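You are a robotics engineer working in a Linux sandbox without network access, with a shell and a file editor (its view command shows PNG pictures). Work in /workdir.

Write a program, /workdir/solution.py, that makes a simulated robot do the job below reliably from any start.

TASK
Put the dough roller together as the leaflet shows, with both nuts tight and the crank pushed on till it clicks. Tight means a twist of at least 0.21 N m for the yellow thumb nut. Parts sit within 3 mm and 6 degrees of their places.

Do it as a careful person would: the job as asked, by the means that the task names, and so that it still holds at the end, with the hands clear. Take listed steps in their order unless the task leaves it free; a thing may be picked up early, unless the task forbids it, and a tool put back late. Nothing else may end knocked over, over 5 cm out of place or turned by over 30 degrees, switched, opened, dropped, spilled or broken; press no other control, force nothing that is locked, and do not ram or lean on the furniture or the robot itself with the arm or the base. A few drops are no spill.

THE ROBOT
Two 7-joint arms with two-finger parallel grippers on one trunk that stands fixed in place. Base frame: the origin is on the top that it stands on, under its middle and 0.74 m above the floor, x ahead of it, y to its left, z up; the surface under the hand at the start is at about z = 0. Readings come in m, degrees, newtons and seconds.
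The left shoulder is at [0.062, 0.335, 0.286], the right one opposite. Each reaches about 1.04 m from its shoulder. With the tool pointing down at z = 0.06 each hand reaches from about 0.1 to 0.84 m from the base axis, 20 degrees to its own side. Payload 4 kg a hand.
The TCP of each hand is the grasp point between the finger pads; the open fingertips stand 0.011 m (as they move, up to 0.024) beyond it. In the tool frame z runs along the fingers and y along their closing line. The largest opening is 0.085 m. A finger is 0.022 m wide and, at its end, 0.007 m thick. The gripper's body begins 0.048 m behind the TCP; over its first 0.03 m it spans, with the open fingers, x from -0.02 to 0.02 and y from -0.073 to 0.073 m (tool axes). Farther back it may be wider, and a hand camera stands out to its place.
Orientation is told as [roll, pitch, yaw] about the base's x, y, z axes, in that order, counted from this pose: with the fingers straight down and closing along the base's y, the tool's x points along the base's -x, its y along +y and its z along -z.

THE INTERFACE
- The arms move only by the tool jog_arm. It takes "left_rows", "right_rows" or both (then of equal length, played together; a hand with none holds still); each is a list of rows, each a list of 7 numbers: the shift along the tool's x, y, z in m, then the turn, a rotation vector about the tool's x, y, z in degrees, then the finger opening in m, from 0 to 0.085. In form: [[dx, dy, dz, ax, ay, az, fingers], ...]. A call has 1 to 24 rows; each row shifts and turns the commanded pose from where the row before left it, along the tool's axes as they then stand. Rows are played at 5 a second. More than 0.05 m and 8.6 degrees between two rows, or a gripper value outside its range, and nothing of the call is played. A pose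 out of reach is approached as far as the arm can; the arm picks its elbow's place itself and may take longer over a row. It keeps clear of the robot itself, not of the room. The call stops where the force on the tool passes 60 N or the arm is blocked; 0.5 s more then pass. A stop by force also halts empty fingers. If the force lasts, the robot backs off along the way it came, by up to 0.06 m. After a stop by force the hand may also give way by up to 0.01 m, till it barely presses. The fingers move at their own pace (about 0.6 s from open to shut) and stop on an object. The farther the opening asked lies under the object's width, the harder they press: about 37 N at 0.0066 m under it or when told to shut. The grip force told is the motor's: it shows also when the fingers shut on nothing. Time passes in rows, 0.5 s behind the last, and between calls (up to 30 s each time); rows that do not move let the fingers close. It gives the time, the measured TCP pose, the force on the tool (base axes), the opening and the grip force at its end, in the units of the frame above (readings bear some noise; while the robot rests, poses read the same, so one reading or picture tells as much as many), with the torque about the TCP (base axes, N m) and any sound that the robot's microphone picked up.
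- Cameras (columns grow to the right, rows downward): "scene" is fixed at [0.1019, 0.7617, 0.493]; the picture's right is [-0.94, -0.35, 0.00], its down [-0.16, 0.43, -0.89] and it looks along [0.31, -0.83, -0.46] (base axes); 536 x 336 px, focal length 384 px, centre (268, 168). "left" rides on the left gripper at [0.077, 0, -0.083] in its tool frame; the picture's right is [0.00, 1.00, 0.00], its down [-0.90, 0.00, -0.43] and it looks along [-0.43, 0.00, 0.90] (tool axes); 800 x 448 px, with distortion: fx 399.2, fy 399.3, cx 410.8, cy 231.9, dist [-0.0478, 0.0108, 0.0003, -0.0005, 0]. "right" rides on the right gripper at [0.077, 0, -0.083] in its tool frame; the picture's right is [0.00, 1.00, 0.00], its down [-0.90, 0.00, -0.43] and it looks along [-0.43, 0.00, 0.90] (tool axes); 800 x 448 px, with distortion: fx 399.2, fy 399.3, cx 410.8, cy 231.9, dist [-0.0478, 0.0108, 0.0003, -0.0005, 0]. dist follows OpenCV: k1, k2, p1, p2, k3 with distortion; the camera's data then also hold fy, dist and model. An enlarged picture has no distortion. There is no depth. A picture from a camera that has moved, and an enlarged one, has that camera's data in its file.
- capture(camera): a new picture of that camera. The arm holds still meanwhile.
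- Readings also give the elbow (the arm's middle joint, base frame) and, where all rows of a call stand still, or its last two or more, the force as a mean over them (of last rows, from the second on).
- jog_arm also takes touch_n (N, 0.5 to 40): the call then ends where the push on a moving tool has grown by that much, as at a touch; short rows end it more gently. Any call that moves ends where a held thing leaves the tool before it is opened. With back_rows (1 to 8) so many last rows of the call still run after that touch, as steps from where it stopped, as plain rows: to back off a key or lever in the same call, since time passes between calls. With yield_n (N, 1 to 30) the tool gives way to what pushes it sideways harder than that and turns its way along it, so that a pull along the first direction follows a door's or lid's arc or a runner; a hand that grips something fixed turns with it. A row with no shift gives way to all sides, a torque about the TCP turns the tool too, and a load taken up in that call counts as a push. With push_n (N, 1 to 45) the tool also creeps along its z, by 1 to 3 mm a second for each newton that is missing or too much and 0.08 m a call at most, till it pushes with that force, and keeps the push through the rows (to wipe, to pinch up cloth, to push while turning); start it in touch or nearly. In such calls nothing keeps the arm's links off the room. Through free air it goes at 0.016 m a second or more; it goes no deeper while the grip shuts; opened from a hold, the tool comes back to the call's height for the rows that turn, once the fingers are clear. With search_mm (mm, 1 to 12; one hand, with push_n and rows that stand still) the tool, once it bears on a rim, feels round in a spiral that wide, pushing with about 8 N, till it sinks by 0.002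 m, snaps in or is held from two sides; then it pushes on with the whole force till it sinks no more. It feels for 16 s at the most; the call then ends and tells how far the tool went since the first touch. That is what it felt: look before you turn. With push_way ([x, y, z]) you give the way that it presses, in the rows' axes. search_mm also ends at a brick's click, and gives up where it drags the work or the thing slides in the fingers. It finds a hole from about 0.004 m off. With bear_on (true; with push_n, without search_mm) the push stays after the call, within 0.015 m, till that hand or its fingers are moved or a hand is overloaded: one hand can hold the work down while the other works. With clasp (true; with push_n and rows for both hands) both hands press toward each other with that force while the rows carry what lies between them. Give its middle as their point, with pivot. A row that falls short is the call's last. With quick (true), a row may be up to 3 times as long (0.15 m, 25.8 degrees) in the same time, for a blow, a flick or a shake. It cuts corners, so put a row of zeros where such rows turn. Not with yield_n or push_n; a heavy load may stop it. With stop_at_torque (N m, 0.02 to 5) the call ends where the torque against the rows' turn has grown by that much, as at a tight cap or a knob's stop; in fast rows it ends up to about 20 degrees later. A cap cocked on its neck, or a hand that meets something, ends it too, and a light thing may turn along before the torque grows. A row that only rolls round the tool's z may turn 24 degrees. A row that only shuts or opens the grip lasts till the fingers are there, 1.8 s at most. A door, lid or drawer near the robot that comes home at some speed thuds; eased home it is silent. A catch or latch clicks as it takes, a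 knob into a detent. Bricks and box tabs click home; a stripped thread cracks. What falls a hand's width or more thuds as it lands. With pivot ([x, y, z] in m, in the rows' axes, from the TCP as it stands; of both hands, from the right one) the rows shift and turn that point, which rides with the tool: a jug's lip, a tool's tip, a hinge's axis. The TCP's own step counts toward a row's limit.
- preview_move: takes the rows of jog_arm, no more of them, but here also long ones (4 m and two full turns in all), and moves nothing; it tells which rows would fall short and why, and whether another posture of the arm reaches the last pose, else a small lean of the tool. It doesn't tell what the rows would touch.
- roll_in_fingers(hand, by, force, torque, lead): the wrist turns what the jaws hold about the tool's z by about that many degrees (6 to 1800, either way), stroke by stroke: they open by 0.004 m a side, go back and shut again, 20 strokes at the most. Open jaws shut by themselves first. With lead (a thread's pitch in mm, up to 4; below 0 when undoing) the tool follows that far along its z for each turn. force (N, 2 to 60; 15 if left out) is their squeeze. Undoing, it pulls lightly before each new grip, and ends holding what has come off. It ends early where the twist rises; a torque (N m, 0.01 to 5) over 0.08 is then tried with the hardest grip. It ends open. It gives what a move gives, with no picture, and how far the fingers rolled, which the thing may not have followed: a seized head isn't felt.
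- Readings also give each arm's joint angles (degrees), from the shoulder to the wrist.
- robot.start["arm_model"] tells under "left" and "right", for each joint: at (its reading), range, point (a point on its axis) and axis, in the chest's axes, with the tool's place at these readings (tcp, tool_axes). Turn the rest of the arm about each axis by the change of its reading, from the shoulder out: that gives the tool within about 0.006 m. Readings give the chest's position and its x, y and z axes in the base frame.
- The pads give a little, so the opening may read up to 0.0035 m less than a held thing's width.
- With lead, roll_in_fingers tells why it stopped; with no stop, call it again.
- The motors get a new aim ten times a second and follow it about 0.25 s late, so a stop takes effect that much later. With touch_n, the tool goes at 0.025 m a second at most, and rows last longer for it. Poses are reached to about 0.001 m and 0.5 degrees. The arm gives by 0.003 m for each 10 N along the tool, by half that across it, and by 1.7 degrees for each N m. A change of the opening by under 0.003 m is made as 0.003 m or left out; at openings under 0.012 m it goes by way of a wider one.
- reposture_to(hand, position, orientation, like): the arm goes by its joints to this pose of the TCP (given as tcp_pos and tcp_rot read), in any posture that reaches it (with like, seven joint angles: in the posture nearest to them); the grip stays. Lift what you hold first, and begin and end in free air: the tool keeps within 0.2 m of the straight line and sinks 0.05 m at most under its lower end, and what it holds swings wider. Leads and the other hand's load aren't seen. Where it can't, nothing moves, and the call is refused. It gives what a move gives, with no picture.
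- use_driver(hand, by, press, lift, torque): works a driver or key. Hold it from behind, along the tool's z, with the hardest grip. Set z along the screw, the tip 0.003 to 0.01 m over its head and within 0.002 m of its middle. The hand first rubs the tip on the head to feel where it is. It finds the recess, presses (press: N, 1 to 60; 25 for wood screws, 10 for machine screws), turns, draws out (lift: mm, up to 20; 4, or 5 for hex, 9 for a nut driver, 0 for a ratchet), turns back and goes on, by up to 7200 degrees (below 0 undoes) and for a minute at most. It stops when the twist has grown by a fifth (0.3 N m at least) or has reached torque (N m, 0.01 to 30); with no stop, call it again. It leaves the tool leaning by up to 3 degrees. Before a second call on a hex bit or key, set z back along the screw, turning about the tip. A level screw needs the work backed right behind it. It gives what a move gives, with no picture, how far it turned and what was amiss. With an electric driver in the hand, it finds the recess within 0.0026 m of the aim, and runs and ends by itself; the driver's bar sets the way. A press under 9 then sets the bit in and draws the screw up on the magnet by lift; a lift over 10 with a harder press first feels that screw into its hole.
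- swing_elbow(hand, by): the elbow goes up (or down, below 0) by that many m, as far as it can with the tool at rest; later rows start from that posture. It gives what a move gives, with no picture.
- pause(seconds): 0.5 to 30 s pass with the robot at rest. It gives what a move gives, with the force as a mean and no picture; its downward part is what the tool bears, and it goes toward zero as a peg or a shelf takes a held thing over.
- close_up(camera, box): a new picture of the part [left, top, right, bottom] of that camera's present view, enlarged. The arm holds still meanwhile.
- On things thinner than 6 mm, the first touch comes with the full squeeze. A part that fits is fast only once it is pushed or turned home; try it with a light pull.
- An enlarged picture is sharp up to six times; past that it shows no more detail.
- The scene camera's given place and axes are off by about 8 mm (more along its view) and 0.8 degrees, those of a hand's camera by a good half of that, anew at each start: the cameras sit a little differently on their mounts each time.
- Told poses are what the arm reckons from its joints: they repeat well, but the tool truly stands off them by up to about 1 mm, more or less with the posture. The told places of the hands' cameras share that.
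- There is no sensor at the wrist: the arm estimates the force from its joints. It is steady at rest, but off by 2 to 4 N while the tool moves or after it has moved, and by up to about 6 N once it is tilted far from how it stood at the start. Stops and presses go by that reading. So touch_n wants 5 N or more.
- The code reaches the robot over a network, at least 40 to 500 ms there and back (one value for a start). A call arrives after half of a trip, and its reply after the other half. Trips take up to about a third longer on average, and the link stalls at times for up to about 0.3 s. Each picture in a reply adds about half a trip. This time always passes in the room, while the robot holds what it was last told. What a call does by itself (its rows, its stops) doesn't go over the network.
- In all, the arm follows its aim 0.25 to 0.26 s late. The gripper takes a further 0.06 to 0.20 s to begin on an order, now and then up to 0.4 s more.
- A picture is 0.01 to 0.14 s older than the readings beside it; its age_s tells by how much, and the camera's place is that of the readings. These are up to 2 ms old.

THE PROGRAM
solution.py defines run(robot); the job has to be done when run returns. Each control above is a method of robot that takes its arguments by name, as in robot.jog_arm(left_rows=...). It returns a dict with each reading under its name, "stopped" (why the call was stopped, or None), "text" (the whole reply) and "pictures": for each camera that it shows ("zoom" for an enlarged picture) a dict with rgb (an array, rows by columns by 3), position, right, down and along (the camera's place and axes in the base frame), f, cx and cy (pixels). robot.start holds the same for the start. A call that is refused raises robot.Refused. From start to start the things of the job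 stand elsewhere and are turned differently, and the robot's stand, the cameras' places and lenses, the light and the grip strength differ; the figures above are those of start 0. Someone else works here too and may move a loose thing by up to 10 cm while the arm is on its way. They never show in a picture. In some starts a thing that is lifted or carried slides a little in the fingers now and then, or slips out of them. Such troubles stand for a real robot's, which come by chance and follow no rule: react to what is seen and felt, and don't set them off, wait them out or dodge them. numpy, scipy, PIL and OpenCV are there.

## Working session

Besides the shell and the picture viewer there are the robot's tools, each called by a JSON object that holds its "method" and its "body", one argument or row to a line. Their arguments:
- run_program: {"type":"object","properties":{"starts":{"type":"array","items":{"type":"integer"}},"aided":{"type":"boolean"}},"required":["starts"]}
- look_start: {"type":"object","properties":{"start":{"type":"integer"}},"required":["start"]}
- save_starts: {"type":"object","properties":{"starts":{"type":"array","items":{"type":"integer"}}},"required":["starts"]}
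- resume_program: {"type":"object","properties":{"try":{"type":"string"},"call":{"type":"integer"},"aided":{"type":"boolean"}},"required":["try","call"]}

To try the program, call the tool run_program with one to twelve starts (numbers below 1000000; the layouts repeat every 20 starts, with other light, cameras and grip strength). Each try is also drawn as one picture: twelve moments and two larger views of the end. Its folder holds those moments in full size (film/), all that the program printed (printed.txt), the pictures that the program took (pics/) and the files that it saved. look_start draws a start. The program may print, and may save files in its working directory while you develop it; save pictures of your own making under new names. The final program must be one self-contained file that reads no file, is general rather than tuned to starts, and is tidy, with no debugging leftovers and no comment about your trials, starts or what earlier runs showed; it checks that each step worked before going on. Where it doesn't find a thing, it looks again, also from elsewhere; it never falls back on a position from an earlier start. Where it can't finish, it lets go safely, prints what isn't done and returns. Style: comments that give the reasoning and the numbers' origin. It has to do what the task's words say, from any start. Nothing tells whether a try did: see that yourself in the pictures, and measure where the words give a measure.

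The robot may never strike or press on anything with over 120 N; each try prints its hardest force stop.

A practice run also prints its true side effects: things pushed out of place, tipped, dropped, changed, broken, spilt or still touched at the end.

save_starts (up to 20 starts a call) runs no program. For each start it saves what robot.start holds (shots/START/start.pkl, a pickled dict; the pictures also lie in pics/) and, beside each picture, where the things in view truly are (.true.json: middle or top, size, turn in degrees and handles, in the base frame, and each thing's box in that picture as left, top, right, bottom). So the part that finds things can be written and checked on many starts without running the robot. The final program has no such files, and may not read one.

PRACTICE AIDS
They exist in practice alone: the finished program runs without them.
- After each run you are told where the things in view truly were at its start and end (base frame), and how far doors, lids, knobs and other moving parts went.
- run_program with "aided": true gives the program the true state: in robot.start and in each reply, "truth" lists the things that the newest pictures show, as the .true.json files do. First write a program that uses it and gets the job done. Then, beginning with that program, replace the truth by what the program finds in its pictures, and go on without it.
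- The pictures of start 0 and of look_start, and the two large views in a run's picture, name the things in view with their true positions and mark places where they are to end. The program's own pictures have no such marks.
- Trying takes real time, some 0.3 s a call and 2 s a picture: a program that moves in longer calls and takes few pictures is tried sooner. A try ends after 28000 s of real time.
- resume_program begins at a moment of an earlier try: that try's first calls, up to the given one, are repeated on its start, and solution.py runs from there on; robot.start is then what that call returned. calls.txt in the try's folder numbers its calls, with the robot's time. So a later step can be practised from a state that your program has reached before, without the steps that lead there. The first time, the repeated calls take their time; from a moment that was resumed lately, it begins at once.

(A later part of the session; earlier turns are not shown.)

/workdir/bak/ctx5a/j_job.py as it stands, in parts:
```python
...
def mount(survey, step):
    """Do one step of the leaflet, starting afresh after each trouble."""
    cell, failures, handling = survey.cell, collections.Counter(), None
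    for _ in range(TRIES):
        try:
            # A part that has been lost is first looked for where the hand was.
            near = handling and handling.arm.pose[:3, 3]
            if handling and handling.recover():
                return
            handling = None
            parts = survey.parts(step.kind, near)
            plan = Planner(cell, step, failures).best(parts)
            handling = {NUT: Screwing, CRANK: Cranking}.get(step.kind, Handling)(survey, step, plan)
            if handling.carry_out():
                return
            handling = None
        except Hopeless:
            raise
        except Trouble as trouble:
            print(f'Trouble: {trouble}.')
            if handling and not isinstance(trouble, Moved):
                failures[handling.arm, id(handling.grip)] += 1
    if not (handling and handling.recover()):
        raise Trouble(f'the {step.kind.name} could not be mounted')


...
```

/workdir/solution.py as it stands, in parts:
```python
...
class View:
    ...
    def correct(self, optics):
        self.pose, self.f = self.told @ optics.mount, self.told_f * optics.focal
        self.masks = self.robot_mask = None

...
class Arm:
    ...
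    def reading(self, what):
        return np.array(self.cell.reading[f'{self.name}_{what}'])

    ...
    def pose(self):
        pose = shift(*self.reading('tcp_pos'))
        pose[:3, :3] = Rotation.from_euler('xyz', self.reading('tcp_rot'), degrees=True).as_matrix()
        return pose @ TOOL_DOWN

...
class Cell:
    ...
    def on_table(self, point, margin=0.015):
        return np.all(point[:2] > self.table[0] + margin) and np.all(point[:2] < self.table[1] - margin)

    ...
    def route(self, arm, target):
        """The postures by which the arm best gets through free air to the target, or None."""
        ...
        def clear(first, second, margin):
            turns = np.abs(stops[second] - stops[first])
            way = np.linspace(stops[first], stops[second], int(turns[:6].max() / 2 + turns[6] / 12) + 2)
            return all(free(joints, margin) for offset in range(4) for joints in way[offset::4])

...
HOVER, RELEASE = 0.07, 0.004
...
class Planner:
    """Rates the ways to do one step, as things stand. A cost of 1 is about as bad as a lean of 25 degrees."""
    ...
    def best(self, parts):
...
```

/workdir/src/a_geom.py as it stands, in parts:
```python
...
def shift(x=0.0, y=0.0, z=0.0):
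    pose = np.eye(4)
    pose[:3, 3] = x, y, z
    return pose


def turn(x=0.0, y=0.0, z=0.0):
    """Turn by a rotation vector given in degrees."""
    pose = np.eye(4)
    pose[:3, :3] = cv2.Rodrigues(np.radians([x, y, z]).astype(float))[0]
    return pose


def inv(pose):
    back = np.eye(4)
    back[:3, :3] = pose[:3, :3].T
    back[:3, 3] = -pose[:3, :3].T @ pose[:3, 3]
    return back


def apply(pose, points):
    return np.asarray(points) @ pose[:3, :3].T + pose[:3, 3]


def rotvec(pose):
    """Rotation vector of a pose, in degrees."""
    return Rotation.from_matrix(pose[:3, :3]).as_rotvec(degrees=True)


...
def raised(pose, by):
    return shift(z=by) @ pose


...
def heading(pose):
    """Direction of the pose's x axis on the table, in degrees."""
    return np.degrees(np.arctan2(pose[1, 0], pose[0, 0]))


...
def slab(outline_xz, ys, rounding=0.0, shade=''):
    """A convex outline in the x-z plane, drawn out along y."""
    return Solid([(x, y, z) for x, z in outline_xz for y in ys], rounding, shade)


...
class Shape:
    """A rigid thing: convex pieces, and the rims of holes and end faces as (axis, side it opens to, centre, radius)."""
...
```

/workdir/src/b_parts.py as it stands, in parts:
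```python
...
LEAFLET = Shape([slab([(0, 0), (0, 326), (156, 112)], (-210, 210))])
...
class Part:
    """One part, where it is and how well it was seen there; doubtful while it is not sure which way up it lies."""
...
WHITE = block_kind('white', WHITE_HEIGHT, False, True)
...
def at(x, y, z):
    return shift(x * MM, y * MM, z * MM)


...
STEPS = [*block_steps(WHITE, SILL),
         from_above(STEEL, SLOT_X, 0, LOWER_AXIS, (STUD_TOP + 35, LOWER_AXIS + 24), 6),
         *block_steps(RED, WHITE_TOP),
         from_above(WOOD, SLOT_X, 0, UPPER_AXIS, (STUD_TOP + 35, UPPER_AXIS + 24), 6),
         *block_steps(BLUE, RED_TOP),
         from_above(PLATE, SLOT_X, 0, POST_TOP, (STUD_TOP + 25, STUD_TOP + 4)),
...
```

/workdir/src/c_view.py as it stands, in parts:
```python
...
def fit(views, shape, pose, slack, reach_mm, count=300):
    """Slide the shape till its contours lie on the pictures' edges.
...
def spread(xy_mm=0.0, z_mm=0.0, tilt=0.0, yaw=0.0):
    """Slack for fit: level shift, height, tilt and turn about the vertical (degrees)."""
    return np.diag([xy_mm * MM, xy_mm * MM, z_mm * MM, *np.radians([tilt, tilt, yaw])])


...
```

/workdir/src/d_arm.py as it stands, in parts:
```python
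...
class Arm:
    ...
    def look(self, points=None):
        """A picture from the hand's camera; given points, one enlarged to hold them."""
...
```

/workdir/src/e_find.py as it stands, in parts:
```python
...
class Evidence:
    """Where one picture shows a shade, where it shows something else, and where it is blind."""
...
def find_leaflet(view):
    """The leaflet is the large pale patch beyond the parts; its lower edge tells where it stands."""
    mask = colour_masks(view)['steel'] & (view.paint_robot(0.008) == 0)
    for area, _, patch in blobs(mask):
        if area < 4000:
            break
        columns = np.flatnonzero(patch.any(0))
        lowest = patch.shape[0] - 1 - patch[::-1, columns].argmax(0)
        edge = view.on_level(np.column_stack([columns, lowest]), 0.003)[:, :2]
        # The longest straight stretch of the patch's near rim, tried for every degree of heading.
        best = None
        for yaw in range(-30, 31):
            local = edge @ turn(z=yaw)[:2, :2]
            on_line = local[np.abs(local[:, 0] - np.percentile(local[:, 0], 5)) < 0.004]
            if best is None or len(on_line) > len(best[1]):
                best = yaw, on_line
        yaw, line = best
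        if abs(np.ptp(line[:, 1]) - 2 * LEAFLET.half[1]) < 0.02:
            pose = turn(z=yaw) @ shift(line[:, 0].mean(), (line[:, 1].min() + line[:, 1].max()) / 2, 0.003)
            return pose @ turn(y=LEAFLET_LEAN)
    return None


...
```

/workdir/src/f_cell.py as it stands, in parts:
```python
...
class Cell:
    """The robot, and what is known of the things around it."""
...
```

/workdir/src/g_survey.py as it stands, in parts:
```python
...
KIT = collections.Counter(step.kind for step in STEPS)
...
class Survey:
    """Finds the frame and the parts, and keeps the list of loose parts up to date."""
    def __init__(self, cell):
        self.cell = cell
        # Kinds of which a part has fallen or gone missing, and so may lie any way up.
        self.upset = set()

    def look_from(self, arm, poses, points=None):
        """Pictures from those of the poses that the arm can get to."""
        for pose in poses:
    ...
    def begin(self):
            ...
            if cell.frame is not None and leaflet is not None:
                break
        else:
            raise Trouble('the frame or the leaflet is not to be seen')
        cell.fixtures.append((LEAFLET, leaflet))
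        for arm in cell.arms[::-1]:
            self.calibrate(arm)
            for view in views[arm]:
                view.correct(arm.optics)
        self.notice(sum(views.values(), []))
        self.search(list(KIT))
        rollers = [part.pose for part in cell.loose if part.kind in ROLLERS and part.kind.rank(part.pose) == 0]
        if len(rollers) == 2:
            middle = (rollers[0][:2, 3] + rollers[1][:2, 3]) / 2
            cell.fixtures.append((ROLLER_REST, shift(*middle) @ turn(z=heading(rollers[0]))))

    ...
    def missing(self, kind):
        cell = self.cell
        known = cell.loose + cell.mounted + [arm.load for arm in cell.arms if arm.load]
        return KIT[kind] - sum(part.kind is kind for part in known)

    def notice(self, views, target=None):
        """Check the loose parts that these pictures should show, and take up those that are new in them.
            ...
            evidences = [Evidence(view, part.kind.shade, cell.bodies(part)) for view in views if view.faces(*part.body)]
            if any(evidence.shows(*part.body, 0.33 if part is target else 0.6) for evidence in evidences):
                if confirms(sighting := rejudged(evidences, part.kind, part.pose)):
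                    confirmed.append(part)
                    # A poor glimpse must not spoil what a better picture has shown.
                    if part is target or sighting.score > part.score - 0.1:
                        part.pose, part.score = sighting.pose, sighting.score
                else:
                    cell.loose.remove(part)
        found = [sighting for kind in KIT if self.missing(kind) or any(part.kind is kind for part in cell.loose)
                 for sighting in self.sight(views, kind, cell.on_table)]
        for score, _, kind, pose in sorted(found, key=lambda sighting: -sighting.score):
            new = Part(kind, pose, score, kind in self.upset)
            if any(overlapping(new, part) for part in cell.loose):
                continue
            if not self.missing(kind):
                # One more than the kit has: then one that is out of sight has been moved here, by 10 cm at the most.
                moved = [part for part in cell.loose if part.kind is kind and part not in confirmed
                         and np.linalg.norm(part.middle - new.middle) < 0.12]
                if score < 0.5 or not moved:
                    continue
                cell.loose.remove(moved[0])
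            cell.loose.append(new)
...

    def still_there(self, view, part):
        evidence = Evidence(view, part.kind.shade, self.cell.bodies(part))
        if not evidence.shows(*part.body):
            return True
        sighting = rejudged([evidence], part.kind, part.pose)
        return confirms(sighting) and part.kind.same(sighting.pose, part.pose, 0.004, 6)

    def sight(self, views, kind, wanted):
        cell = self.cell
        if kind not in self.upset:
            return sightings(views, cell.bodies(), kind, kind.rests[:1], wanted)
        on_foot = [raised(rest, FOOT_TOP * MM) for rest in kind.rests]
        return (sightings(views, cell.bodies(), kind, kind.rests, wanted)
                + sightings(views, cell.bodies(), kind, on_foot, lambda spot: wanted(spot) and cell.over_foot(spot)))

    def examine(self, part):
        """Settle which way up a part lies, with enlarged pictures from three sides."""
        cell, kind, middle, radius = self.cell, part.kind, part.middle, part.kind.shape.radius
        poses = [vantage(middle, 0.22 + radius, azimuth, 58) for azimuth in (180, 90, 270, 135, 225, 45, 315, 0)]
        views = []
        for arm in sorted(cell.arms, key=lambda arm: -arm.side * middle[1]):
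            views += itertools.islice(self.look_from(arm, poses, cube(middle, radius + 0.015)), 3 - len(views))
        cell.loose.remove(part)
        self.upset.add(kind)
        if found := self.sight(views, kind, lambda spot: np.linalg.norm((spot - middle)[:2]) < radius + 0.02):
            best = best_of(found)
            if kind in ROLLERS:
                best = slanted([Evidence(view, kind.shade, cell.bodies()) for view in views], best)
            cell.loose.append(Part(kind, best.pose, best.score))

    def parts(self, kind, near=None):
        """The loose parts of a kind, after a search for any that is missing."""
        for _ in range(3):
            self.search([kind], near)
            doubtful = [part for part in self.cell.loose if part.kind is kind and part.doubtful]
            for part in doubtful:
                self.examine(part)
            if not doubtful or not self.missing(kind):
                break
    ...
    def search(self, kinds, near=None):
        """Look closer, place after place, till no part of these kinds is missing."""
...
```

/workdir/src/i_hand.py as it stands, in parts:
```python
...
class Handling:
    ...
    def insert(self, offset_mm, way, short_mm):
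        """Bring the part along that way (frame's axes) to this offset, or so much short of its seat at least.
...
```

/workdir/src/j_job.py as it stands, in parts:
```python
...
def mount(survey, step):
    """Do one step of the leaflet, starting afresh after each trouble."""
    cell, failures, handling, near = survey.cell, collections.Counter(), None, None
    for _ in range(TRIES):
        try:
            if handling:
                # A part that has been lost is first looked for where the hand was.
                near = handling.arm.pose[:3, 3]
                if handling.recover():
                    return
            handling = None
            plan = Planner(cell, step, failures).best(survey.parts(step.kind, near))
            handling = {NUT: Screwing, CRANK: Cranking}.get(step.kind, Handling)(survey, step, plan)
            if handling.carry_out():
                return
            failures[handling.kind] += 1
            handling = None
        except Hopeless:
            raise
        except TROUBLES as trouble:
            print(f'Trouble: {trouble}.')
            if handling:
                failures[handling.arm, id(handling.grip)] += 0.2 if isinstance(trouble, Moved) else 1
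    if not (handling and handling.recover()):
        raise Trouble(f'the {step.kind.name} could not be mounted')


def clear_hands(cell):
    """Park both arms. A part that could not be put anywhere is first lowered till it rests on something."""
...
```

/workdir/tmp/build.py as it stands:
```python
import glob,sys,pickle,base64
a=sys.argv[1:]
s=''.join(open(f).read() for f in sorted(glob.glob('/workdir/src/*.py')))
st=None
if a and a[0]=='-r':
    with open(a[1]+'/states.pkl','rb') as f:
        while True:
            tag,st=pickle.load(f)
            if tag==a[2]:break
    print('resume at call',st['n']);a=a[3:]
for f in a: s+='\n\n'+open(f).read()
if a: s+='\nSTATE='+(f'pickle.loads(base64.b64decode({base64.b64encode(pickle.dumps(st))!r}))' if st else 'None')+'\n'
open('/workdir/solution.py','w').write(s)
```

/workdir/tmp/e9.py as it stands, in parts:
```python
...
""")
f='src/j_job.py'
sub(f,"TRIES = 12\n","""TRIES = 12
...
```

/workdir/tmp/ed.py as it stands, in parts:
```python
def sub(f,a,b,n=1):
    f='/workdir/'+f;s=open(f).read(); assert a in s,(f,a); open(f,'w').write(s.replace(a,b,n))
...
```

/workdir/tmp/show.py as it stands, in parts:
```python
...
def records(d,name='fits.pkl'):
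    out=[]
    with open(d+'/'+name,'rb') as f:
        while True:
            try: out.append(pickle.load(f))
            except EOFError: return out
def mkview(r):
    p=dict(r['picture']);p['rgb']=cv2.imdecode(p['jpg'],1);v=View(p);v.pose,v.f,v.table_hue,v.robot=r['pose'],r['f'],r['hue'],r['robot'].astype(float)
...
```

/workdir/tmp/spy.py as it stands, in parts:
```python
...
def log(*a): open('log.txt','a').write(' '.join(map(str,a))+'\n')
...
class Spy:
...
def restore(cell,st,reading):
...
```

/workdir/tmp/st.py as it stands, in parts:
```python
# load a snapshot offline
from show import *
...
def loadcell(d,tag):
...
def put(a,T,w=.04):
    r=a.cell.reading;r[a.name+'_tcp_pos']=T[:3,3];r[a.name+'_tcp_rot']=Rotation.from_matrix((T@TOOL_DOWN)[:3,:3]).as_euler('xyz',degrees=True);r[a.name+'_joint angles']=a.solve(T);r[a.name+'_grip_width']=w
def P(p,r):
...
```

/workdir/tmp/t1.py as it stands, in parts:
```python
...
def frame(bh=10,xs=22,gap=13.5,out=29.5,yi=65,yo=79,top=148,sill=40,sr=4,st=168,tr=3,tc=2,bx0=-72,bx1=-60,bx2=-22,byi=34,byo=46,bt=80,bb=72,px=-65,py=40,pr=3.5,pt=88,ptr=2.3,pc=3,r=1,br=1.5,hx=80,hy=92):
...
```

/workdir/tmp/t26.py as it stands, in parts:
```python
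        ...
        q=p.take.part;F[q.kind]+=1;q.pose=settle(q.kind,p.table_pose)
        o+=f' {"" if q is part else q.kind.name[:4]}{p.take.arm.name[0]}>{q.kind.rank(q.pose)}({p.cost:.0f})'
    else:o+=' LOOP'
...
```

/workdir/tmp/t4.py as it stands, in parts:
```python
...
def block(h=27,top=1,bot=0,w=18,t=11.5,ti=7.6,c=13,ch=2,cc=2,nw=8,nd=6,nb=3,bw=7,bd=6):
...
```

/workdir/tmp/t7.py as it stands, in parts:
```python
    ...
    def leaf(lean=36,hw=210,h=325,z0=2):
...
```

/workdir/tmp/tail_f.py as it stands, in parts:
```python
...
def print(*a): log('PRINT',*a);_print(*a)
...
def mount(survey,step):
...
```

View /workdir/tmp/a.png

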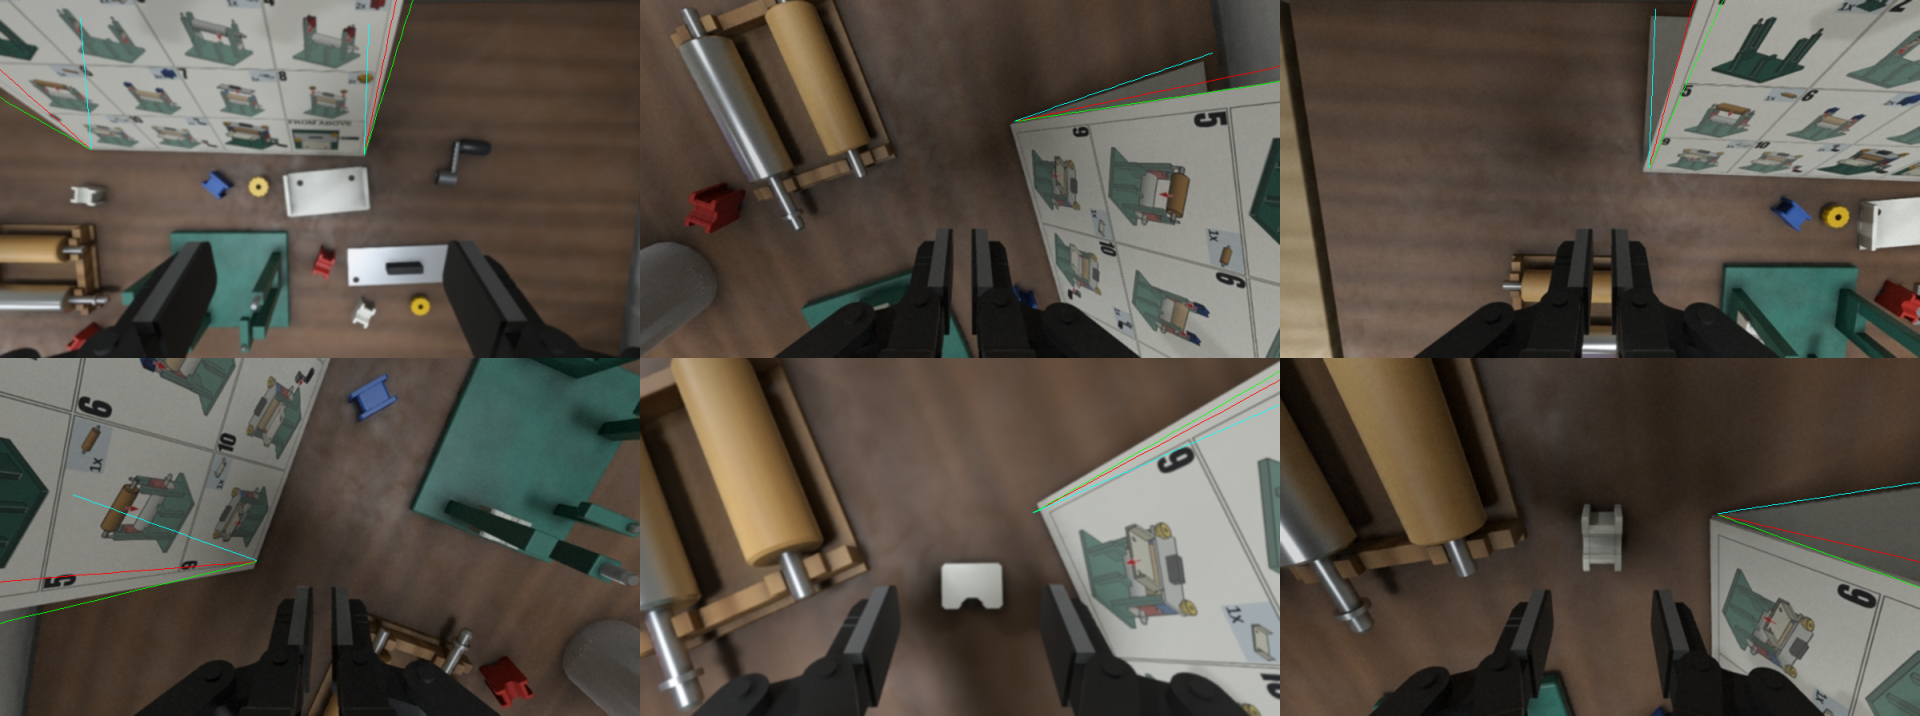

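```bash
cd /workdir && cat tmp/show.py | head -30; cat tmp/t34.py; grep -n "LEAFLET" src/*.py
```

```text
# show.py rundir cols n1 n2 ... | -list
from dev import *
KINDS={k.name:k for k in KIT}
SHAPES={k.name:k.shape for k in KIT};SHAPES.update(frame=FRAME,mast=MAST,leaflet=LEAFLET,rest=ROLLER_REST)
def records(d,name='fits.pkl'):
    out=[]
    with open(d+'/'+name,'rb') as f:
        while True:
            try: out.append(pickle.load(f))
            except EOFError: return out
def mkview(r):
    p=dict(r['picture']);p['rgb']=cv2.imdecode(p['jpg'],1);v=View(p);v.pose,v.f,v.table_hue,v.robot=r['pose'],r['f'],r['hue'],r['robot'].astype(float)
    v.screens=[(SHAPES[a],b) for a,b in r['screens']];return v
def overlay(rs,scale=1):
    im=None
    for i,r in enumerate(rs):
        v=mkview(r)
        if im is not None: v.rgb=im[:,:,::-1].astype(np.float32)
        im=draw(v,[(SHAPES[a],b) for a,b in r['bodies'] if v.faces(SHAPES[a],b) or a=='frame'],1,col=(0,255,255) if r['tag']=='frame' else (255,0,255))
    cv2.putText(im,str(rs[0]['n']),(3,18),0,.7,(0,255,0),2)
    return cv2.resize(im,None,fx=scale,fy=scale,interpolation=cv2.INTER_AREA) if scale!=1 else im
if __name__=='__main__':
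    R=records(sys.argv[1]);cols=int(sys.argv[2]);ims=[]
    for n in sys.argv[3:]:
        rs=[r for r in R if r['n']==int(n)];last={r['tag']:r for r in rs}
        ims.append(overlay(list(last.values())))
    sheet(ims,cols)
# first survey on the 20 saved layouts
from t10 import *
for d in DIRS[int(sys.argv[1])::2]:
    s=int(d.split('start')[1]);views,tr=load(d);c=mkcell(s%20,tr);true=c.loose;c.loose=[];c.fixtures.pop()
    V=[]
    for h in('left','right'):
        vs=[v for k,v in views.items() if k[0]==h and k[1][0]!='c'];hue=table_hue(vs)
        for v in vs:v.table_hue=hue
        V+=vs
    Survey(c).notice(V);o=[]
    for t in true:
        if not any(p.kind is t.kind and t.kind.same(p.pose,t.pose,.006,10) for p in c.loose):o.append(('miss',t.kind.name,t.middle[:2]))
    for p in c.loose:
        if not any(p.kind is t.kind and t.kind.same(p.pose,t.pose,.006,10) for t in true):o.append(('false',p.kind.name,p.middle[:2]))
    print(s,len(V),o)
src/b_parts.py:78:LEAFLET_LEAN = 36
src/b_parts.py:79:LEAFLET = Shape([slab([(0, 0), (0, 326), (156, 112)], (-210, 210))])
src/e_find.py:243:        if abs(np.ptp(line[:, 1]) - 2 * LEAFLET.half[1]) < 0.02:
src/e_find.py:245:            return pose @ turn(y=LEAFLET_LEAN)
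src/g_survey.py:62:        cell.fixtures.append((LEAFLET, leaflet))
```

```bash
cd /workdir && cat > tmp/t48.py <<'EOF'
from st import *
import glob
res=[];err=[]
for d in sorted(glob.glob('/workdir/runs/026_start12[0-9]')):
    c=loadcell(d,'s0');leaf=[p for s,p in c.fixtures if s is LEAFLET][0];base=leaf@turn(y=-36)
    V=[mkview(r) for r in records(d) if r['tag']=='notice'][:5]
    for v in V:v.screens=[]
    out=[]
    for lean in (25,26,27,28,29,30):
        s,co=np.sin(np.radians(lean)),np.cos(np.radians(lean));L=265/co
        sh=Shape([slab([(0,0),(L*s,265),(193,0)],(-210,210))])
        T,q=fit(V,sh,raised(base,-.003),spread(6,0,0,1.5),10);out.append(q)
        if lean==27: e=(inv(base)@T)[:2,3]*1000,rotvec(inv(base)@T)[2]
    print(d[-3:],np.round(out,2),e);res.append(out)
print(np.mean(res,0))
EOF
python3 tmp/t48.py
```

```text
120 [0.63 0.64 0.65 0.65 0.6  0.58] (array([ 3.713, -2.441]), np.float64(0.25825438367229403))
121 [0.67 0.69 0.72 0.76 0.73 0.68] (array([-5.825,  6.51 ]), np.float64(0.351824898226998))
122 [0.63 0.65 0.68 0.69 0.62 0.6 ] (array([ 3.466, -2.013]), np.float64(0.9730871718287848))
123 [0.53 0.55 0.59 0.64 0.67 0.57] (array([-4.789, -2.511]), np.float64(-0.06831005363716738))
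124 [0.61 0.61 0.61 0.64 0.63 0.64] (array([ 6.64 , -7.688]), np.float64(0.30366467639551825))
125 [0.69 0.72 0.76 0.8  0.7  0.68] (array([-2.029, -3.377]), np.float64(-0.07120521266246775))
126 [0.69 0.71 0.75 0.77 0.69 0.67] (array([-5.471, -5.464]), np.float64(-0.04833412771403545))
127 [0.6  0.61 0.64 0.66 0.69 0.61] (array([-1.911,  2.333]), np.float64(0.2048748047968925))
128 [0.61 0.62 0.64 0.65 0.58 0.55] (array([8.937, 2.767]), np.float64(0.14632429933288035))
129 [0.34 0.36 0.37 0.34 0.32 0.24] (array([-2.298,  0.251]), np.float64(0.32003760468462406))
[0.598 0.618 0.64  0.66  0.623 0.583]
```

```bash
cd /workdir/tmp && cat > e10.py <<'EOF'
from ed import *
sub('src/b_parts.py',"""LEAFLET_LEAN = 36
LEAFLET = Shape([slab([(0, 0), (0, 326), (156, 112)], (-210, 210))])""","""LEAFLET_LEAN = 28
LEAFLET = Shape([slab([(0, 0), (0, 300), (170, 90)], (-210, 210))])""")
sub('src/e_find.py',"line[:, 1].max()) / 2, 0.003)","line[:, 1].max()) / 2)")
f='src/g_survey.py'
sub(f,"""        self.upset = set()
""","""        self.upset = set()
        # For each kind: where a part of it last went out of sight, and where one seemed to lie but did not.
        self.last_seen, self.mirages = {}, collections.defaultdict(list)
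""")
sub(f,"""                view.correct(arm.optics)
        self.notice(sum(views.values(), []))
""","""                view.correct(arm.optics)
        views = sum(views.values(), [])
        # Any strip of the leaflet that its model leaves uncovered could pass for a white block.
        cell.fixtures[-1] = LEAFLET, fit(views, LEAFLET, leaflet, spread(6, 0, 0, 1.5), 12)[0]
        self.notice(views)
""")
sub(f,"""                else:
                    cell.loose.remove(part)
        found = [sighting for kind in KIT if self.missing(kind) or any(part.kind is kind for part in cell.loose)
                 for sighting in self.sight(views, kind, cell.on_table)]
""","""                else:
                    cell.loose.remove(part)
                    if part is target or not part.doubtful:
                        self.lose_sight(part.kind, part.middle)
        found = [sighting for kind in KIT if self.missing(kind) or any(part.kind is kind for part in cell.loose)
                 for sighting in self.sight(views, kind, functools.partial(self.believable, kind))]
""")
sub(f,"""    def still_there(self""","""    def lose_sight(self, kind, place):
        \"\"\"A part that vanishes once has most likely been moved; from the second time on, its sightings are doubted.\"\"\"
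        if kind in self.last_seen:
            self.upset.add(kind)
        self.last_seen[kind] = place

    def believable(self, kind, spot):
        \"\"\"On the table, and not where a close look has twice shown nothing.\"\"\"
        strikes = sum(np.linalg.norm((spot - mirage)[:2]) < 0.03 for mirage in self.mirages[kind])
        return self.cell.on_table(spot) and strikes < 2

    def still_there(self""")
sub(f,"""            cell.loose.append(Part(kind, best.pose, best.score))

    def parts(self, kind, near=None):
        \"\"\"The loose parts of a kind, after a search for any that is missing.\"\"\"
        for _ in range(3):
            self.search([kind], near)
""","""            cell.loose.append(Part(kind, best.pose, best.score))
        else:
            self.mirages[kind].append(middle)

    def parts(self, kind):
        \"\"\"The loose parts of a kind, after a search for any that is missing.\"\"\"
        self.mirages.clear()
        for _ in range(12):
            self.search([kind], self.last_seen.get(kind))
""")
f='src/j_job.py'
sub(f,"cell, failures, handling, near = survey.cell, collections.Counter(), None, None","cell, failures, handling = survey.cell, collections.Counter(), None")
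sub(f,"near = handling.arm.pose[:3, 3]","survey.last_seen[handling.kind] = handling.arm.pose[:3, 3]")
sub(f,"survey.parts(step.kind, near)","survey.parts(step.kind)")
EOF
python3 e10.py; cd .. && python3 tmp/build.py && awk 'length>120' solution.py; sed -n 1,12p tmp/dev.py; cat > tmp/t49.py <<'EOF'
# planner and routes with the corrected leaflet, on the snapshots of earlier runs
from st import *
import glob
dirs=[glob.glob(f'/workdir/runs/02[456]_start{n}')[-1] for n in (110,112,113,114,115,116,117,118,119,*range(120,130))]
for d in dirs[int(sys.argv[1])::2]:
    out=[]
    for i,step in enumerate(STEPS):
        try:c=loadcell(d,f's{i}')
        except EOFError:break
        k=[s is LEAFLET for s,_ in c.fixtures].index(True)
        c.fixtures[k]=LEAFLET,raised(c.fixtures[k][1]@turn(y=28-36),-.003)
        parts=[p for p in c.loose if p.kind is step.kind]
        try:
            p=Planner(c,step,collections.Counter()).best(parts);t=p.take
            hov=raised(t.part.pose@t.grip.pose,HOVER);t.arm.cell.reading[t.arm.name+'_grip_width']=t.grip.width+2*t.clearance
            ok=c.route(t.arm,hov) is not None
            if ok and p.goal is not None:
                put(t.arm,hov,t.grip.width);c.loose.remove(t.part);t.arm.load,t.arm.held=t.part,inv(t.grip.pose)
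                ok=c.route(t.arm,c.frame@at(*step.waypoints[0])@p.goal@t.grip.pose) is not None
            out.append(f'{p.cost:.0f}'+('T' if p.goal is None else '')+('' if ok else '!ROUTE'))
        except Trouble as e: out.append('!'+str(e)[:30])
    print(d[-3:],*out,flush=True)
EOF
(python3 tmp/t49.py 0 > tmp/o0 2>&1 & python3 tmp/t49.py 1 > tmp/o1 2>&1; wait); cat tmp/o0 tmp/o1
```

```text
import sys,glob,pickle,json,os
for _f in sorted(glob.glob('/workdir/src/*.py')):exec(compile(open(_f).read(),_f,'exec'))
np.set_printoptions(precision=3,suppress=True,linewidth=200)
def loadpic(f): return list(pickle.load(open(f,'rb'))['pictures'].values())[0]
def draw(v,bodies,scale=1,crop=None,col=(255,0,255)):
    im=np.clip(v.rgb,0,255).astype(np.uint8)[:,:,::-1]
    P=[]
    for sh,T in bodies:
        p,n=outline(v,sh,T,600)
        if len(p):P.append(v.project(apply(T,p)))
    P=np.vstack(P) if P else np.zeros((0,2))
    o=np.zeros(2)
110 2 5 1 1 5 1 2 3 1 1 1 1 2
113 2 5 1 1 1 1 3 5 1 1 1 1 2
115 3 12T 2 1 4 1 2 3 1 1 2T 1 2
117 2 7 4 1 5 1 2 5 1 1 3T 1 2
119 2 3 1 1 4 1 1 2 1 1 3 1 3T
121 2 5 1 1 2 1 2 3 1 1 4T 1 2
123 2 4T 4 1 1 1 1 4 3 1 2T 1 2
125 4 3 1 1 1 1 2 6 1 3T 3T 1 2
127 2 4 2 1 1 2 2 7T 1 2T 4T 1 2
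129 3 2 5 3 5 1 2 1 1 1 1 1 2
112 2 2 1 1 3 1 2 2 3 1 2T 1 2
114 2 3 1 1 2 1 2 2 2 2 4 1 2
116 2 2 2 1 1 1 2 2 1 1 4 3 2
118 2 2 2 1 1 1 9 3T 1 1 1 1 2
120 2 2 1 1 1 1 2 2 2 1 1 1 2
122 3 4 1 1 1 1 2 2 1 1 2T 1 2
124 4 4T 2 1 1 1 2 2 1 1 2T 1 2
126 4 3T 2 1 5 1 1 4 1 1 1 1 2
128 2 2 1 1 4 1 2 2 1 1 4 1 2
```

```bash
cd /workdir && python3 tmp/build.py tmp/spy.py tmp/tail_f.py && python3 -c "import solution" && rm -f log.txt
```

```text
(no output)
```

{"method": "run_program", "body": {
  "starts": [309],
  "aided": true
}}

```text
start 309: the program ran to its end; ended at 1413 s after 560 calls; force stops 0; side effects: none; picture: runs/031_start309/film.png
truly, at the start (base frame, m): white bearing block middle [0.405, 0.371, 0.013], turned -11.0 degrees; white bearing block middle [0.212, -0.052, 0.013], turned -116.0 degrees; red bearing block middle [0.168, 0.391, 0.021], turned 138.0 degrees; red bearing block middle [0.3, 0.011, 0.021], turned -112.0 degrees; blue bearing block middle [0.421, 0.171, 0.015], turned 139.0 degrees; blue bearing block middle [0.088, -0.123, 0.015], turned 177.0 degrees; steel roller middle [0.246, 0.447, 0.034], turned -1.0 degrees; wooden roller middle [0.326, 0.461, 0.034], turned -1.0 degrees; top plate middle [0.288, -0.114, 0.015], turned -88.0 degrees; feed table middle [0.407, 0.006, 0.013], turned 95.0 degrees; crank middle [0.452, -0.198, 0.012], turned -6.0 degrees; yellow thumb nut middle [0.223, -0.142, 0.009], turned -179.0 degrees; yellow thumb nut middle [0.417, 0.109, 0.009], turned 118.0 degrees; leaflet middle [0.565, 0.155, 0.133], turned -92.0 degrees; dough roller frame middle [0.265, 0.16, 0.084], turned -90.0 degrees; roller rest middle [0.286, 0.461, 0.018], turned -91.0 degrees
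truly, at the end (base frame, m): white bearing block middle [0.286, 0.085, 0.063], turned 90.0 degrees; white bearing block middle [0.285, 0.236, 0.063], turned 90.0 degrees; red bearing block middle [0.286, 0.085, 0.098], turned 89.0 degrees; red bearing block middle [0.285, 0.236, 0.098], turned -90.0 degrees; blue bearing block middle [0.285, 0.085, 0.134], turned -90.0 degrees; steel roller middle [0.285, 0.145, 0.076], turned -180.0 degrees; wooden roller middle [0.285, 0.16, 0.119], turned 177.0 degrees; top plate middle [0.286, 0.159, 0.165], turned -90.0 degrees; feed table middle [0.223, 0.16, 0.103], turned -90.0 degrees; crank middle [0.285, 0.021, 0.051], turned 179.0 degrees; yellow thumb nut middle [0.307, 0.085, 0.166], turned 144.0 degrees; yellow thumb nut middle [0.263, 0.235, 0.166], turned 99.0 degrees; roller rest middle [0.286, 0.461, 0.018], turned -91.0 degrees
Trouble: the left hand stopped short: stopped in row 5 (left hand): the held thing left the tool; the commanded pose is now the measured one.
Trouble: the thumb nut lies otherwise than it seemed.
The dough roller is put together.
```

```bash
cd /workdir && tmp/ev runs/031_start309 110 | head -24; python3 - <<'EOF'
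import sys;sys.path.insert(0,'/workdir/tmp')
from st import *
c=loadcell('/workdir/runs/031_start309','s0');L=[p for s,p in c.fixtures if s is LEAFLET][0]@turn(y=-28)
print('leaflet middle',apply(L,[.0965,0,.133]),heading(L))
EOF
grep -n -B1 -A12 'PRINT Trouble: the left hand' runs/031_start309/log.txt | cut -c1-170 | sed -E 's/ F \[.*//' | head -30
```

```text
PLAN white block right 2 [212 -52 13 ] rank 0 tilt 0 1.7s
PLAN white block left 2 [404 371 13 ] rank 0 tilt 0 0.8s
PLAN steel roller left 4 [244 448 33 ] rank 0 tilt 10 0.1s
PLAN red block left 2 [301 12 21 ] rank 0 tilt 10 0.2s
PLAN red block left 4 [168 392 21 ] rank 0 tilt 30 0.0s
PLAN wooden roller left 1 [326 461 33 ] rank 0 tilt 10 0.2s
PLAN blue block left 1 [420 170 14] rank 0 tilt 10 0.5s
PLAN blue block left 1 [ 87 -123 14] rank 0 tilt 0 0.2s
PLAN top plate left 0 [ 289 -114 17] rank 0 tilt 0 0.2s
PRINT the left hand stopped short: stopped in row 5 (left hand): the held thing left the tool; the commanded p
EXAMINE top plate [ 290 -115 17] -> top plate [ 289 -116 17] 0 -177
PLAN top plate left 0 [ 289 -116 17] rank 0 tilt 0 0.2s
PLAN thumb nut right 1 [419 110 9. ] rank 0 tilt 0 1.3s
PRINT the thumb nut lies otherwise than it seemed.
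PLAN thumb nut right 1 [415 185 9. ] rank 0 tilt 0 1.2s
PLAN thumb nut left 0 [ 222 -143 9. ] rank 0 tilt 0 0.5s
PLAN feed table right 1 [408 6 13. ] rank 0 tilt 0 0.2s
PLAN crank right 1 [ 452 -199 12] rank 0 tilt 0 0.2s
PRINT The dough roller is put together.
leaflet middle [0.565 0.156 0.133] -1.371818806887215
390-  #323 t588 jog l 7  [ 288.8 -114.9   87.7] [-0.2  0.1 92.3]
391:PRINT Trouble: the left hand stopped short: stopped in row 5 (left hand): the held thing left the tool; the commanded pose is now the measured one.
392-  #325 t591 jog l 2  [ 288.7 -114.5   88. ] [-0.2  0.  92.3]
393-  #326 t597 rep l   [ 312.5 -115.5  223.3] [  -0.1   10.3 -179.9]
394-  #328 capture {'camera': 'left'}
395-    notice 1.7s ['top p:0.68', 'feed :0.82', 'thumb:0.82'] lost [] new [('top plate', array([ 290.36, -115.69,   17.25]), 0)] shifted [('feed table', array([1.7 , 1.2
396-  #329 t603 rep l   [445.9 112.8 295.5] [  -4.1    6.1 -178.9]
397-  #330 t605 rep l   [424.1 335.9 354.7] [  -3.3    1.2 -179. ]
398-  #331 t608 rep l   [301.1 468.5 399.8] [ -0.2   0.  179.9]
399-  #332 t610 rep r   [ 370.5 -243.1  314.1] [  -0.8   -3.2 -179.6]
400-  #333 t611 rep r   [ 369.7 -114.7  209.1] [   0.1   -6.4 -179.7]
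401-  #335 close_up {'camera': 'right', 'box': [70, 58, 759, 444]}
402-  #336 t618 rep r   [ 289.7 -194.5  209.8] [ 0.1 -6.4 89.9]
403-  #338 close_up {'camera': 'right', 'box': [66, 58, 755, 444]}
```

```bash
cd /workdir && cat > tmp/tail_h.py <<'EOF'

def run(robot):
    try:
        cell=Cell(Spy(robot,139,STATE['start']));restore(cell,STATE,robot.start);survey=Survey(cell)
        for a in cell.arms:a.order=a.opening
        part=[p for p in cell.loose if p.kind is WHITE][0]
        part.pose,part.doubtful=shift(.161,-.021)@turn(z=60+YAW),True
        survey.upset.add(WHITE);slip=np.array([.40,.33,.15]);survey.last_seen[WHITE]=slip
        survey.notice([cell.arms[1].look()],part)
        log('PRINT kept' if part in cell.loose else 'PRINT dropped')
        if HARD:
            # the old conditions: search begins at the slip, leaflet badly covered
            if part in cell.loose: cell.loose.remove(part)
            survey.last_seen[WHITE]=slip
            k=[s is LEAFLET for s,_ in cell.fixtures].index(True);L=cell.fixtures[k][1]
            _ev=Evidence.__init__
            def ev(self,view,shade,screens): _ev(self,view,shade,[(s,p@turn(y=9) if s is LEAFLET else p) for s,p in screens])
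            Evidence.__init__=ev
        mount(survey,STEPS[1]);log('PRINT mirages',dict(survey.mirages).values());clear_hands(cell)
    except Exception: log(traceback.format_exc());print('CRASH')
YAW=0
HARD=False
EOF
python3 tmp/build.py -r runs/031_start309 s1 tmp/spy.py tmp/tail_f.py tmp/tail_h.py
```

```text
resume at call 88
```

{"method": "resume_program", "body": {
  "try": "030_start309",
  "call": 139
}}

```text
start 309: the program ran to its end; ended at 407 s after 50 calls; force stops 0; side effects: none; picture: runs/032_start309/film.png
truly, at the start (base frame, m): white bearing block middle [0.405, 0.371, 0.013], turned -11.0 degrees; white bearing block middle [0.212, -0.052, 0.013], turned -116.0 degrees; red bearing block middle [0.168, 0.391, 0.021], turned 138.0 degrees; red bearing block middle [0.3, 0.011, 0.021], turned -112.0 degrees; blue bearing block middle [0.421, 0.171, 0.015], turned 139.0 degrees; blue bearing block middle [0.088, -0.123, 0.015], turned 177.0 degrees; steel roller middle [0.246, 0.447, 0.034], turned -1.0 degrees; wooden roller middle [0.326, 0.461, 0.034], turned -1.0 degrees; top plate middle [0.288, -0.114, 0.015], turned -88.0 degrees; feed table middle [0.407, 0.006, 0.013], turned 95.0 degrees; crank middle [0.452, -0.198, 0.012], turned -6.0 degrees; yellow thumb nut middle [0.223, -0.142, 0.009], turned -179.0 degrees; yellow thumb nut middle [0.417, 0.109, 0.009], turned 118.0 degrees; leaflet middle [0.565, 0.155, 0.133], turned -92.0 degrees; dough roller frame middle [0.265, 0.16, 0.084], turned -90.0 degrees; roller rest middle [0.286, 0.461, 0.018], turned -91.0 degrees
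truly, at the end (base frame, m): white bearing block middle [0.285, 0.085, 0.063], turned -90.0 degrees; white bearing block middle [0.285, 0.235, 0.063], turned 90.0 degrees; red bearing block middle [0.168, 0.391, 0.021], turned 138.0 degrees; red bearing block middle [0.3, 0.011, 0.021], turned -112.0 degrees; blue bearing block middle [0.421, 0.171, 0.015], turned 139.0 degrees; blue bearing block middle [0.088, -0.123, 0.015], turned 177.0 degrees; steel roller middle [0.246, 0.447, 0.034], turned -1.0 degrees; wooden roller middle [0.326, 0.461, 0.034], turned -1.0 degrees; top plate middle [0.288, -0.114, 0.015], turned -88.0 degrees; feed table middle [0.407, 0.006, 0.013], turned 95.0 degrees; crank middle [0.452, -0.198, 0.012], turned -6.0 degrees; yellow thumb nut middle [0.223, -0.142, 0.009], turned -179.0 degrees; yellow thumb nut middle [0.417, 0.109, 0.009], turned 118.0 degrees; roller rest middle [0.286, 0.461, 0.018], turned -91.0 degrees
```

```bash
cd /workdir && grep -E 'notice|PRINT|EXAMINE|PLAN|INSPECT|Trace' runs/032_start309/log.txt | sed -E 's/array//g; s/ +/ /g' | cut -c1-200; sed -i 's/^HARD=False/HARD=True/' tmp/tail_h.py; python3 tmp/build.py -r runs/031_start309 s1 tmp/spy.py tmp/tail_f.py tmp/tail_h.py
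```

```text
 notice 0.4s ['blue :0.83', 'white:0.30'] lost [] new [] shifted []
PRINT kept
EXAMINE white block [161.24 -21.36 13.3 ] -> white block [161.5 -21.8 13.3] 0 59
PLAN white block left 2.0 [161.5 -21.8 13.3] rank 0 tilt 0 slide 0.02 0.8s
 notice 0.3s ['top p:0.65', 'thumb:0.80', 'white:0.72'] lost [] new [] shifted []
INSPECT white block (([-0.11, 0.35, 1.43]), ([-0.16, -0.02, -0.16])) frame [266.33 159.75] 0.0
PRINT mirages dict_values([])
resume at call 88
```

{"method": "resume_program", "body": {
  "try": "030_start309",
  "call": 139
}}

```text
start 309: the program ran to its end; ended at 766 s after 190 calls; force stops 0; side effects: none; picture: runs/033_start309/film.png
truly, at the start (base frame, m): white bearing block middle [0.405, 0.371, 0.013], turned -11.0 degrees; white bearing block middle [0.212, -0.052, 0.013], turned -116.0 degrees; red bearing block middle [0.168, 0.391, 0.021], turned 138.0 degrees; red bearing block middle [0.3, 0.011, 0.021], turned -112.0 degrees; blue bearing block middle [0.421, 0.171, 0.015], turned 139.0 degrees; blue bearing block middle [0.088, -0.123, 0.015], turned 177.0 degrees; steel roller middle [0.246, 0.447, 0.034], turned -1.0 degrees; wooden roller middle [0.326, 0.461, 0.034], turned -1.0 degrees; top plate middle [0.288, -0.114, 0.015], turned -88.0 degrees; feed table middle [0.407, 0.006, 0.013], turned 95.0 degrees; crank middle [0.452, -0.198, 0.012], turned -6.0 degrees; yellow thumb nut middle [0.223, -0.142, 0.009], turned -179.0 degrees; yellow thumb nut middle [0.417, 0.109, 0.009], turned 118.0 degrees; leaflet middle [0.565, 0.155, 0.133], turned -92.0 degrees; dough roller frame middle [0.265, 0.16, 0.084], turned -90.0 degrees; roller rest middle [0.286, 0.461, 0.018], turned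 -91.0 degrees
truly, at the end (base frame, m): white bearing block middle [0.285, 0.085, 0.063], turned -91.0 degrees; white bearing block middle [0.285, 0.235, 0.063], turned 90.0 degrees; red bearing block middle [0.168, 0.391, 0.021], turned 138.0 degrees; red bearing block middle [0.3, 0.011, 0.021], turned -112.0 degrees; blue bearing block middle [0.421, 0.171, 0.015], turned 139.0 degrees; blue bearing block middle [0.088, -0.123, 0.015], turned 177.0 degrees; steel roller middle [0.246, 0.447, 0.034], turned -1.0 degrees; wooden roller middle [0.326, 0.461, 0.034], turned -1.0 degrees; top plate middle [0.288, -0.114, 0.015], turned -88.0 degrees; feed table middle [0.407, 0.006, 0.013], turned 95.0 degrees; crank middle [0.452, -0.198, 0.012], turned -6.0 degrees; yellow thumb nut middle [0.223, -0.142, 0.009], turned -179.0 degrees; yellow thumb nut middle [0.417, 0.109, 0.009], turned 118.0 degrees; roller rest middle [0.286, 0.461, 0.018], turned -91.0 degrees
```

```bash
cd /workdir; grep -E 'notice|PRINT|EXAMINE|PLAN|INSPECT|Trace' runs/033_start309/log.txt | sed -E "s/array//g; s/ +/ /g; s/\['[a-z ]+:[^]]*\]//; s/ shifted.*//; s/([0-9])\.[0-9]+/\1/g" | cut -c1-130
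```

```text
 notice 0s  lost [] new []
PRINT kept
 notice 0s  lost [] new []
 notice 2s  lost [] new []
 notice 1s  lost [] new []
 notice 0s  lost [] new []
 notice 0s  lost [] new []
 notice 5s  lost [] new [('white block', ([ 636, -177, 13 ]), 3)]
EXAMINE white block [ 636 -177 13 ] -> steel roller [245 449 33 ] 0 -1
 notice 0s  lost [] new []
 notice 2s  lost [] new []
 notice 0s  lost [] new []
 notice 0s  lost [] new []
 notice 0s  lost [] new []
 notice 5s  lost [] new [('white block', ([ 636, -177, 11 ]), 2)]
EXAMINE white block [ 636 -177 11 ] -> steel roller [245 449 33 ] 0 -1
 notice 0s  lost [] new []
 notice 2s  lost [] new []
 notice 0s  lost [] new []
 notice 0s  lost [] new []
 notice 0s  lost [] new []
 notice 5s  lost [] new [('white block', ([581, 479, 13 ]), 3)]
EXAMINE white block [581 479 13 ] -> steel roller [245 449 33 ] 0 -1
 notice 0s  lost [] new []
 notice 3s  lost [] new []
 notice 0s  lost [] new []
 notice 0s  lost [] new []
 notice 0s  lost [] new []
 notice 5s  lost [] new [('white block', ([572, 468 , 13 ]), 3)]
EXAMINE white block [572 468 13 ] -> steel roller [245 449 33 ] 0 -1
 notice 0s  lost [] new []
 notice 3s  lost [] new []
 notice 0s  lost [] new []
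 notice 0s  lost [] new []
 notice 0s  lost [] new []
 notice 4s  lost [] new []
 notice 1s  lost [] new [('white block', ([161, -21, 13 ]), 0)]
EXAMINE white block [161 -21 13 ] -> white block [161 -21 13 ] 0 60
PLAN white block left 2 [161 -21 13 ] rank 0 tilt 0 slide 0 0s
 notice 0s  lost [] new []
INSPECT white block (([-0, 0, 1 ]), ([ 0, 0, -0])) frame [266 160] 0
PRINT mirages dict_values([[([ 0, -0, 0]), ([ 0, -0, 0]), ([0, 0, 0]), ([0, 0, 0])], [], [], [], [], [], []])
```

```bash
cd /workdir && python3 tmp/build.py && cp -r src bak/ctx8c && cp solution.py bak/final_034.py && python3 -c "import solution; print('ok')" && diff bak/final_027.py solution.py | grep '^>' | cut -c1-125; grep -n -i -E 'truth|spy|pickle|open\(|debug|start [0-9]|trial' solution.py; sed -n '/^# -* the job/,$p' solution.py
```

```text
ok
> LEAFLET_LEAN = 28
> LEAFLET = Shape([slab([(0, 0), (0, 300), (170, 90)], (-210, 210))])
>             pose = turn(z=yaw) @ shift(line[:, 0].mean(), (line[:, 1].min() + line[:, 1].max()) / 2)
>         # For each kind: where a part of it last went out of sight, and where one seemed to lie but did not.
>         self.last_seen, self.mirages = {}, collections.defaultdict(list)
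>         views = sum(views.values(), [])
>         # Any strip of the leaflet that its model leaves uncovered could pass for a white block.
>         cell.fixtures[-1] = LEAFLET, fit(views, LEAFLET, leaflet, spread(6, 0, 0, 1.5), 12)[0]
>         self.notice(views)
>                     if part is target or not part.doubtful:
>                         self.lose_sight(part.kind, part.middle)
>                  for sighting in self.sight(views, kind, functools.partial(self.believable, kind))]
>     def lose_sight(self, kind, place):
>         """A part that vanishes once has most likely been moved; from the second time on, its sightings are doubted."""
>         if kind in self.last_seen:
>             self.upset.add(kind)
>         self.last_seen[kind] = place
> 
>     def believable(self, kind, spot):
>         """On the table, and not where a close look has twice shown nothing."""
>         strikes = sum(np.linalg.norm((spot - mirage)[:2]) < 0.03 for mirage in self.mirages[kind])
>         return self.cell.on_table(spot) and strikes < 2
> 
>         else:
>             self.mirages[kind].append(middle)
>     def parts(self, kind):
>         self.mirages.clear()
>         for _ in range(12):
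>             self.search([kind], self.last_seen.get(kind))
>     cell, failures, handling = survey.cell, collections.Counter(), None
>                 survey.last_seen[handling.kind] = handling.arm.pose[:3, 3]
>             plan = Planner(cell, step, failures).best(survey.parts(step.kind))
1134:    trials = []
1143:        trials += found
1144:    least = max(0.3, max(overlap for overlap, _, _ in trials) - 0.15)
1146:             for overlap, _, pose in trials if overlap > least]
# ---------------------------------------------------------------- the job

TRIES = 12
# A picture that shows next to nothing can make a fit break down; that is met like any other trouble.
TROUBLES = (Trouble, ValueError, cv2.error)


def mount(survey, step):
    """Do one step of the leaflet, starting afresh after each trouble."""
    cell, failures, handling = survey.cell, collections.Counter(), None
    for _ in range(TRIES):
        try:
            if handling:
                # A part that has been lost is first looked for where the hand was.
                survey.last_seen[handling.kind] = handling.arm.pose[:3, 3]
                if handling.recover():
                    return
            handling = None
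            plan = Planner(cell, step, failures).best(survey.parts(step.kind))
            handling = {NUT: Screwing, CRANK: Cranking}.get(step.kind, Handling)(survey, step, plan)
            if handling.carry_out():
                return
            failures[handling.kind] += 1
            handling = None
        except Hopeless:
            raise
        except TROUBLES as trouble:
            print(f'Trouble: {trouble}.')
            if handling:
                failures[handling.arm, id(handling.grip)] += 0.2 if isinstance(trouble, Moved) else 1
    if not (handling and handling.recover()):
        raise Trouble(f'the {step.kind.name} could not be mounted')


def clear_hands(cell):
    """Park both arms. A part that could not be put anywhere is first lowered till it rests on something."""
    for arm in cell.arms:
        try:
            if arm.load:
                above = arm.pose
                arm.feel(raised(above, -above[2, 3]), 7)
                arm.load = None
                arm.set_opening(arm.opening + 2 * RELEASE)
                arm.line(above, 0.012)
            cell.send_home(arm)
        except Trouble as trouble:
            print(f'Trouble: {trouble}.')


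def run(robot):
    cell, done = Cell(robot), 0
    try:
        survey = Survey(cell)
        survey.begin()
        for step in STEPS:
            mount(survey, step)
            done += 1
        print('The dough roller is put together.')
    except TROUBLES as trouble:
        print(f'Stopped: {trouble}. Not mounted:', ', '.join(step.kind.name for step in STEPS[done:]))
    clear_hands(cell)
```

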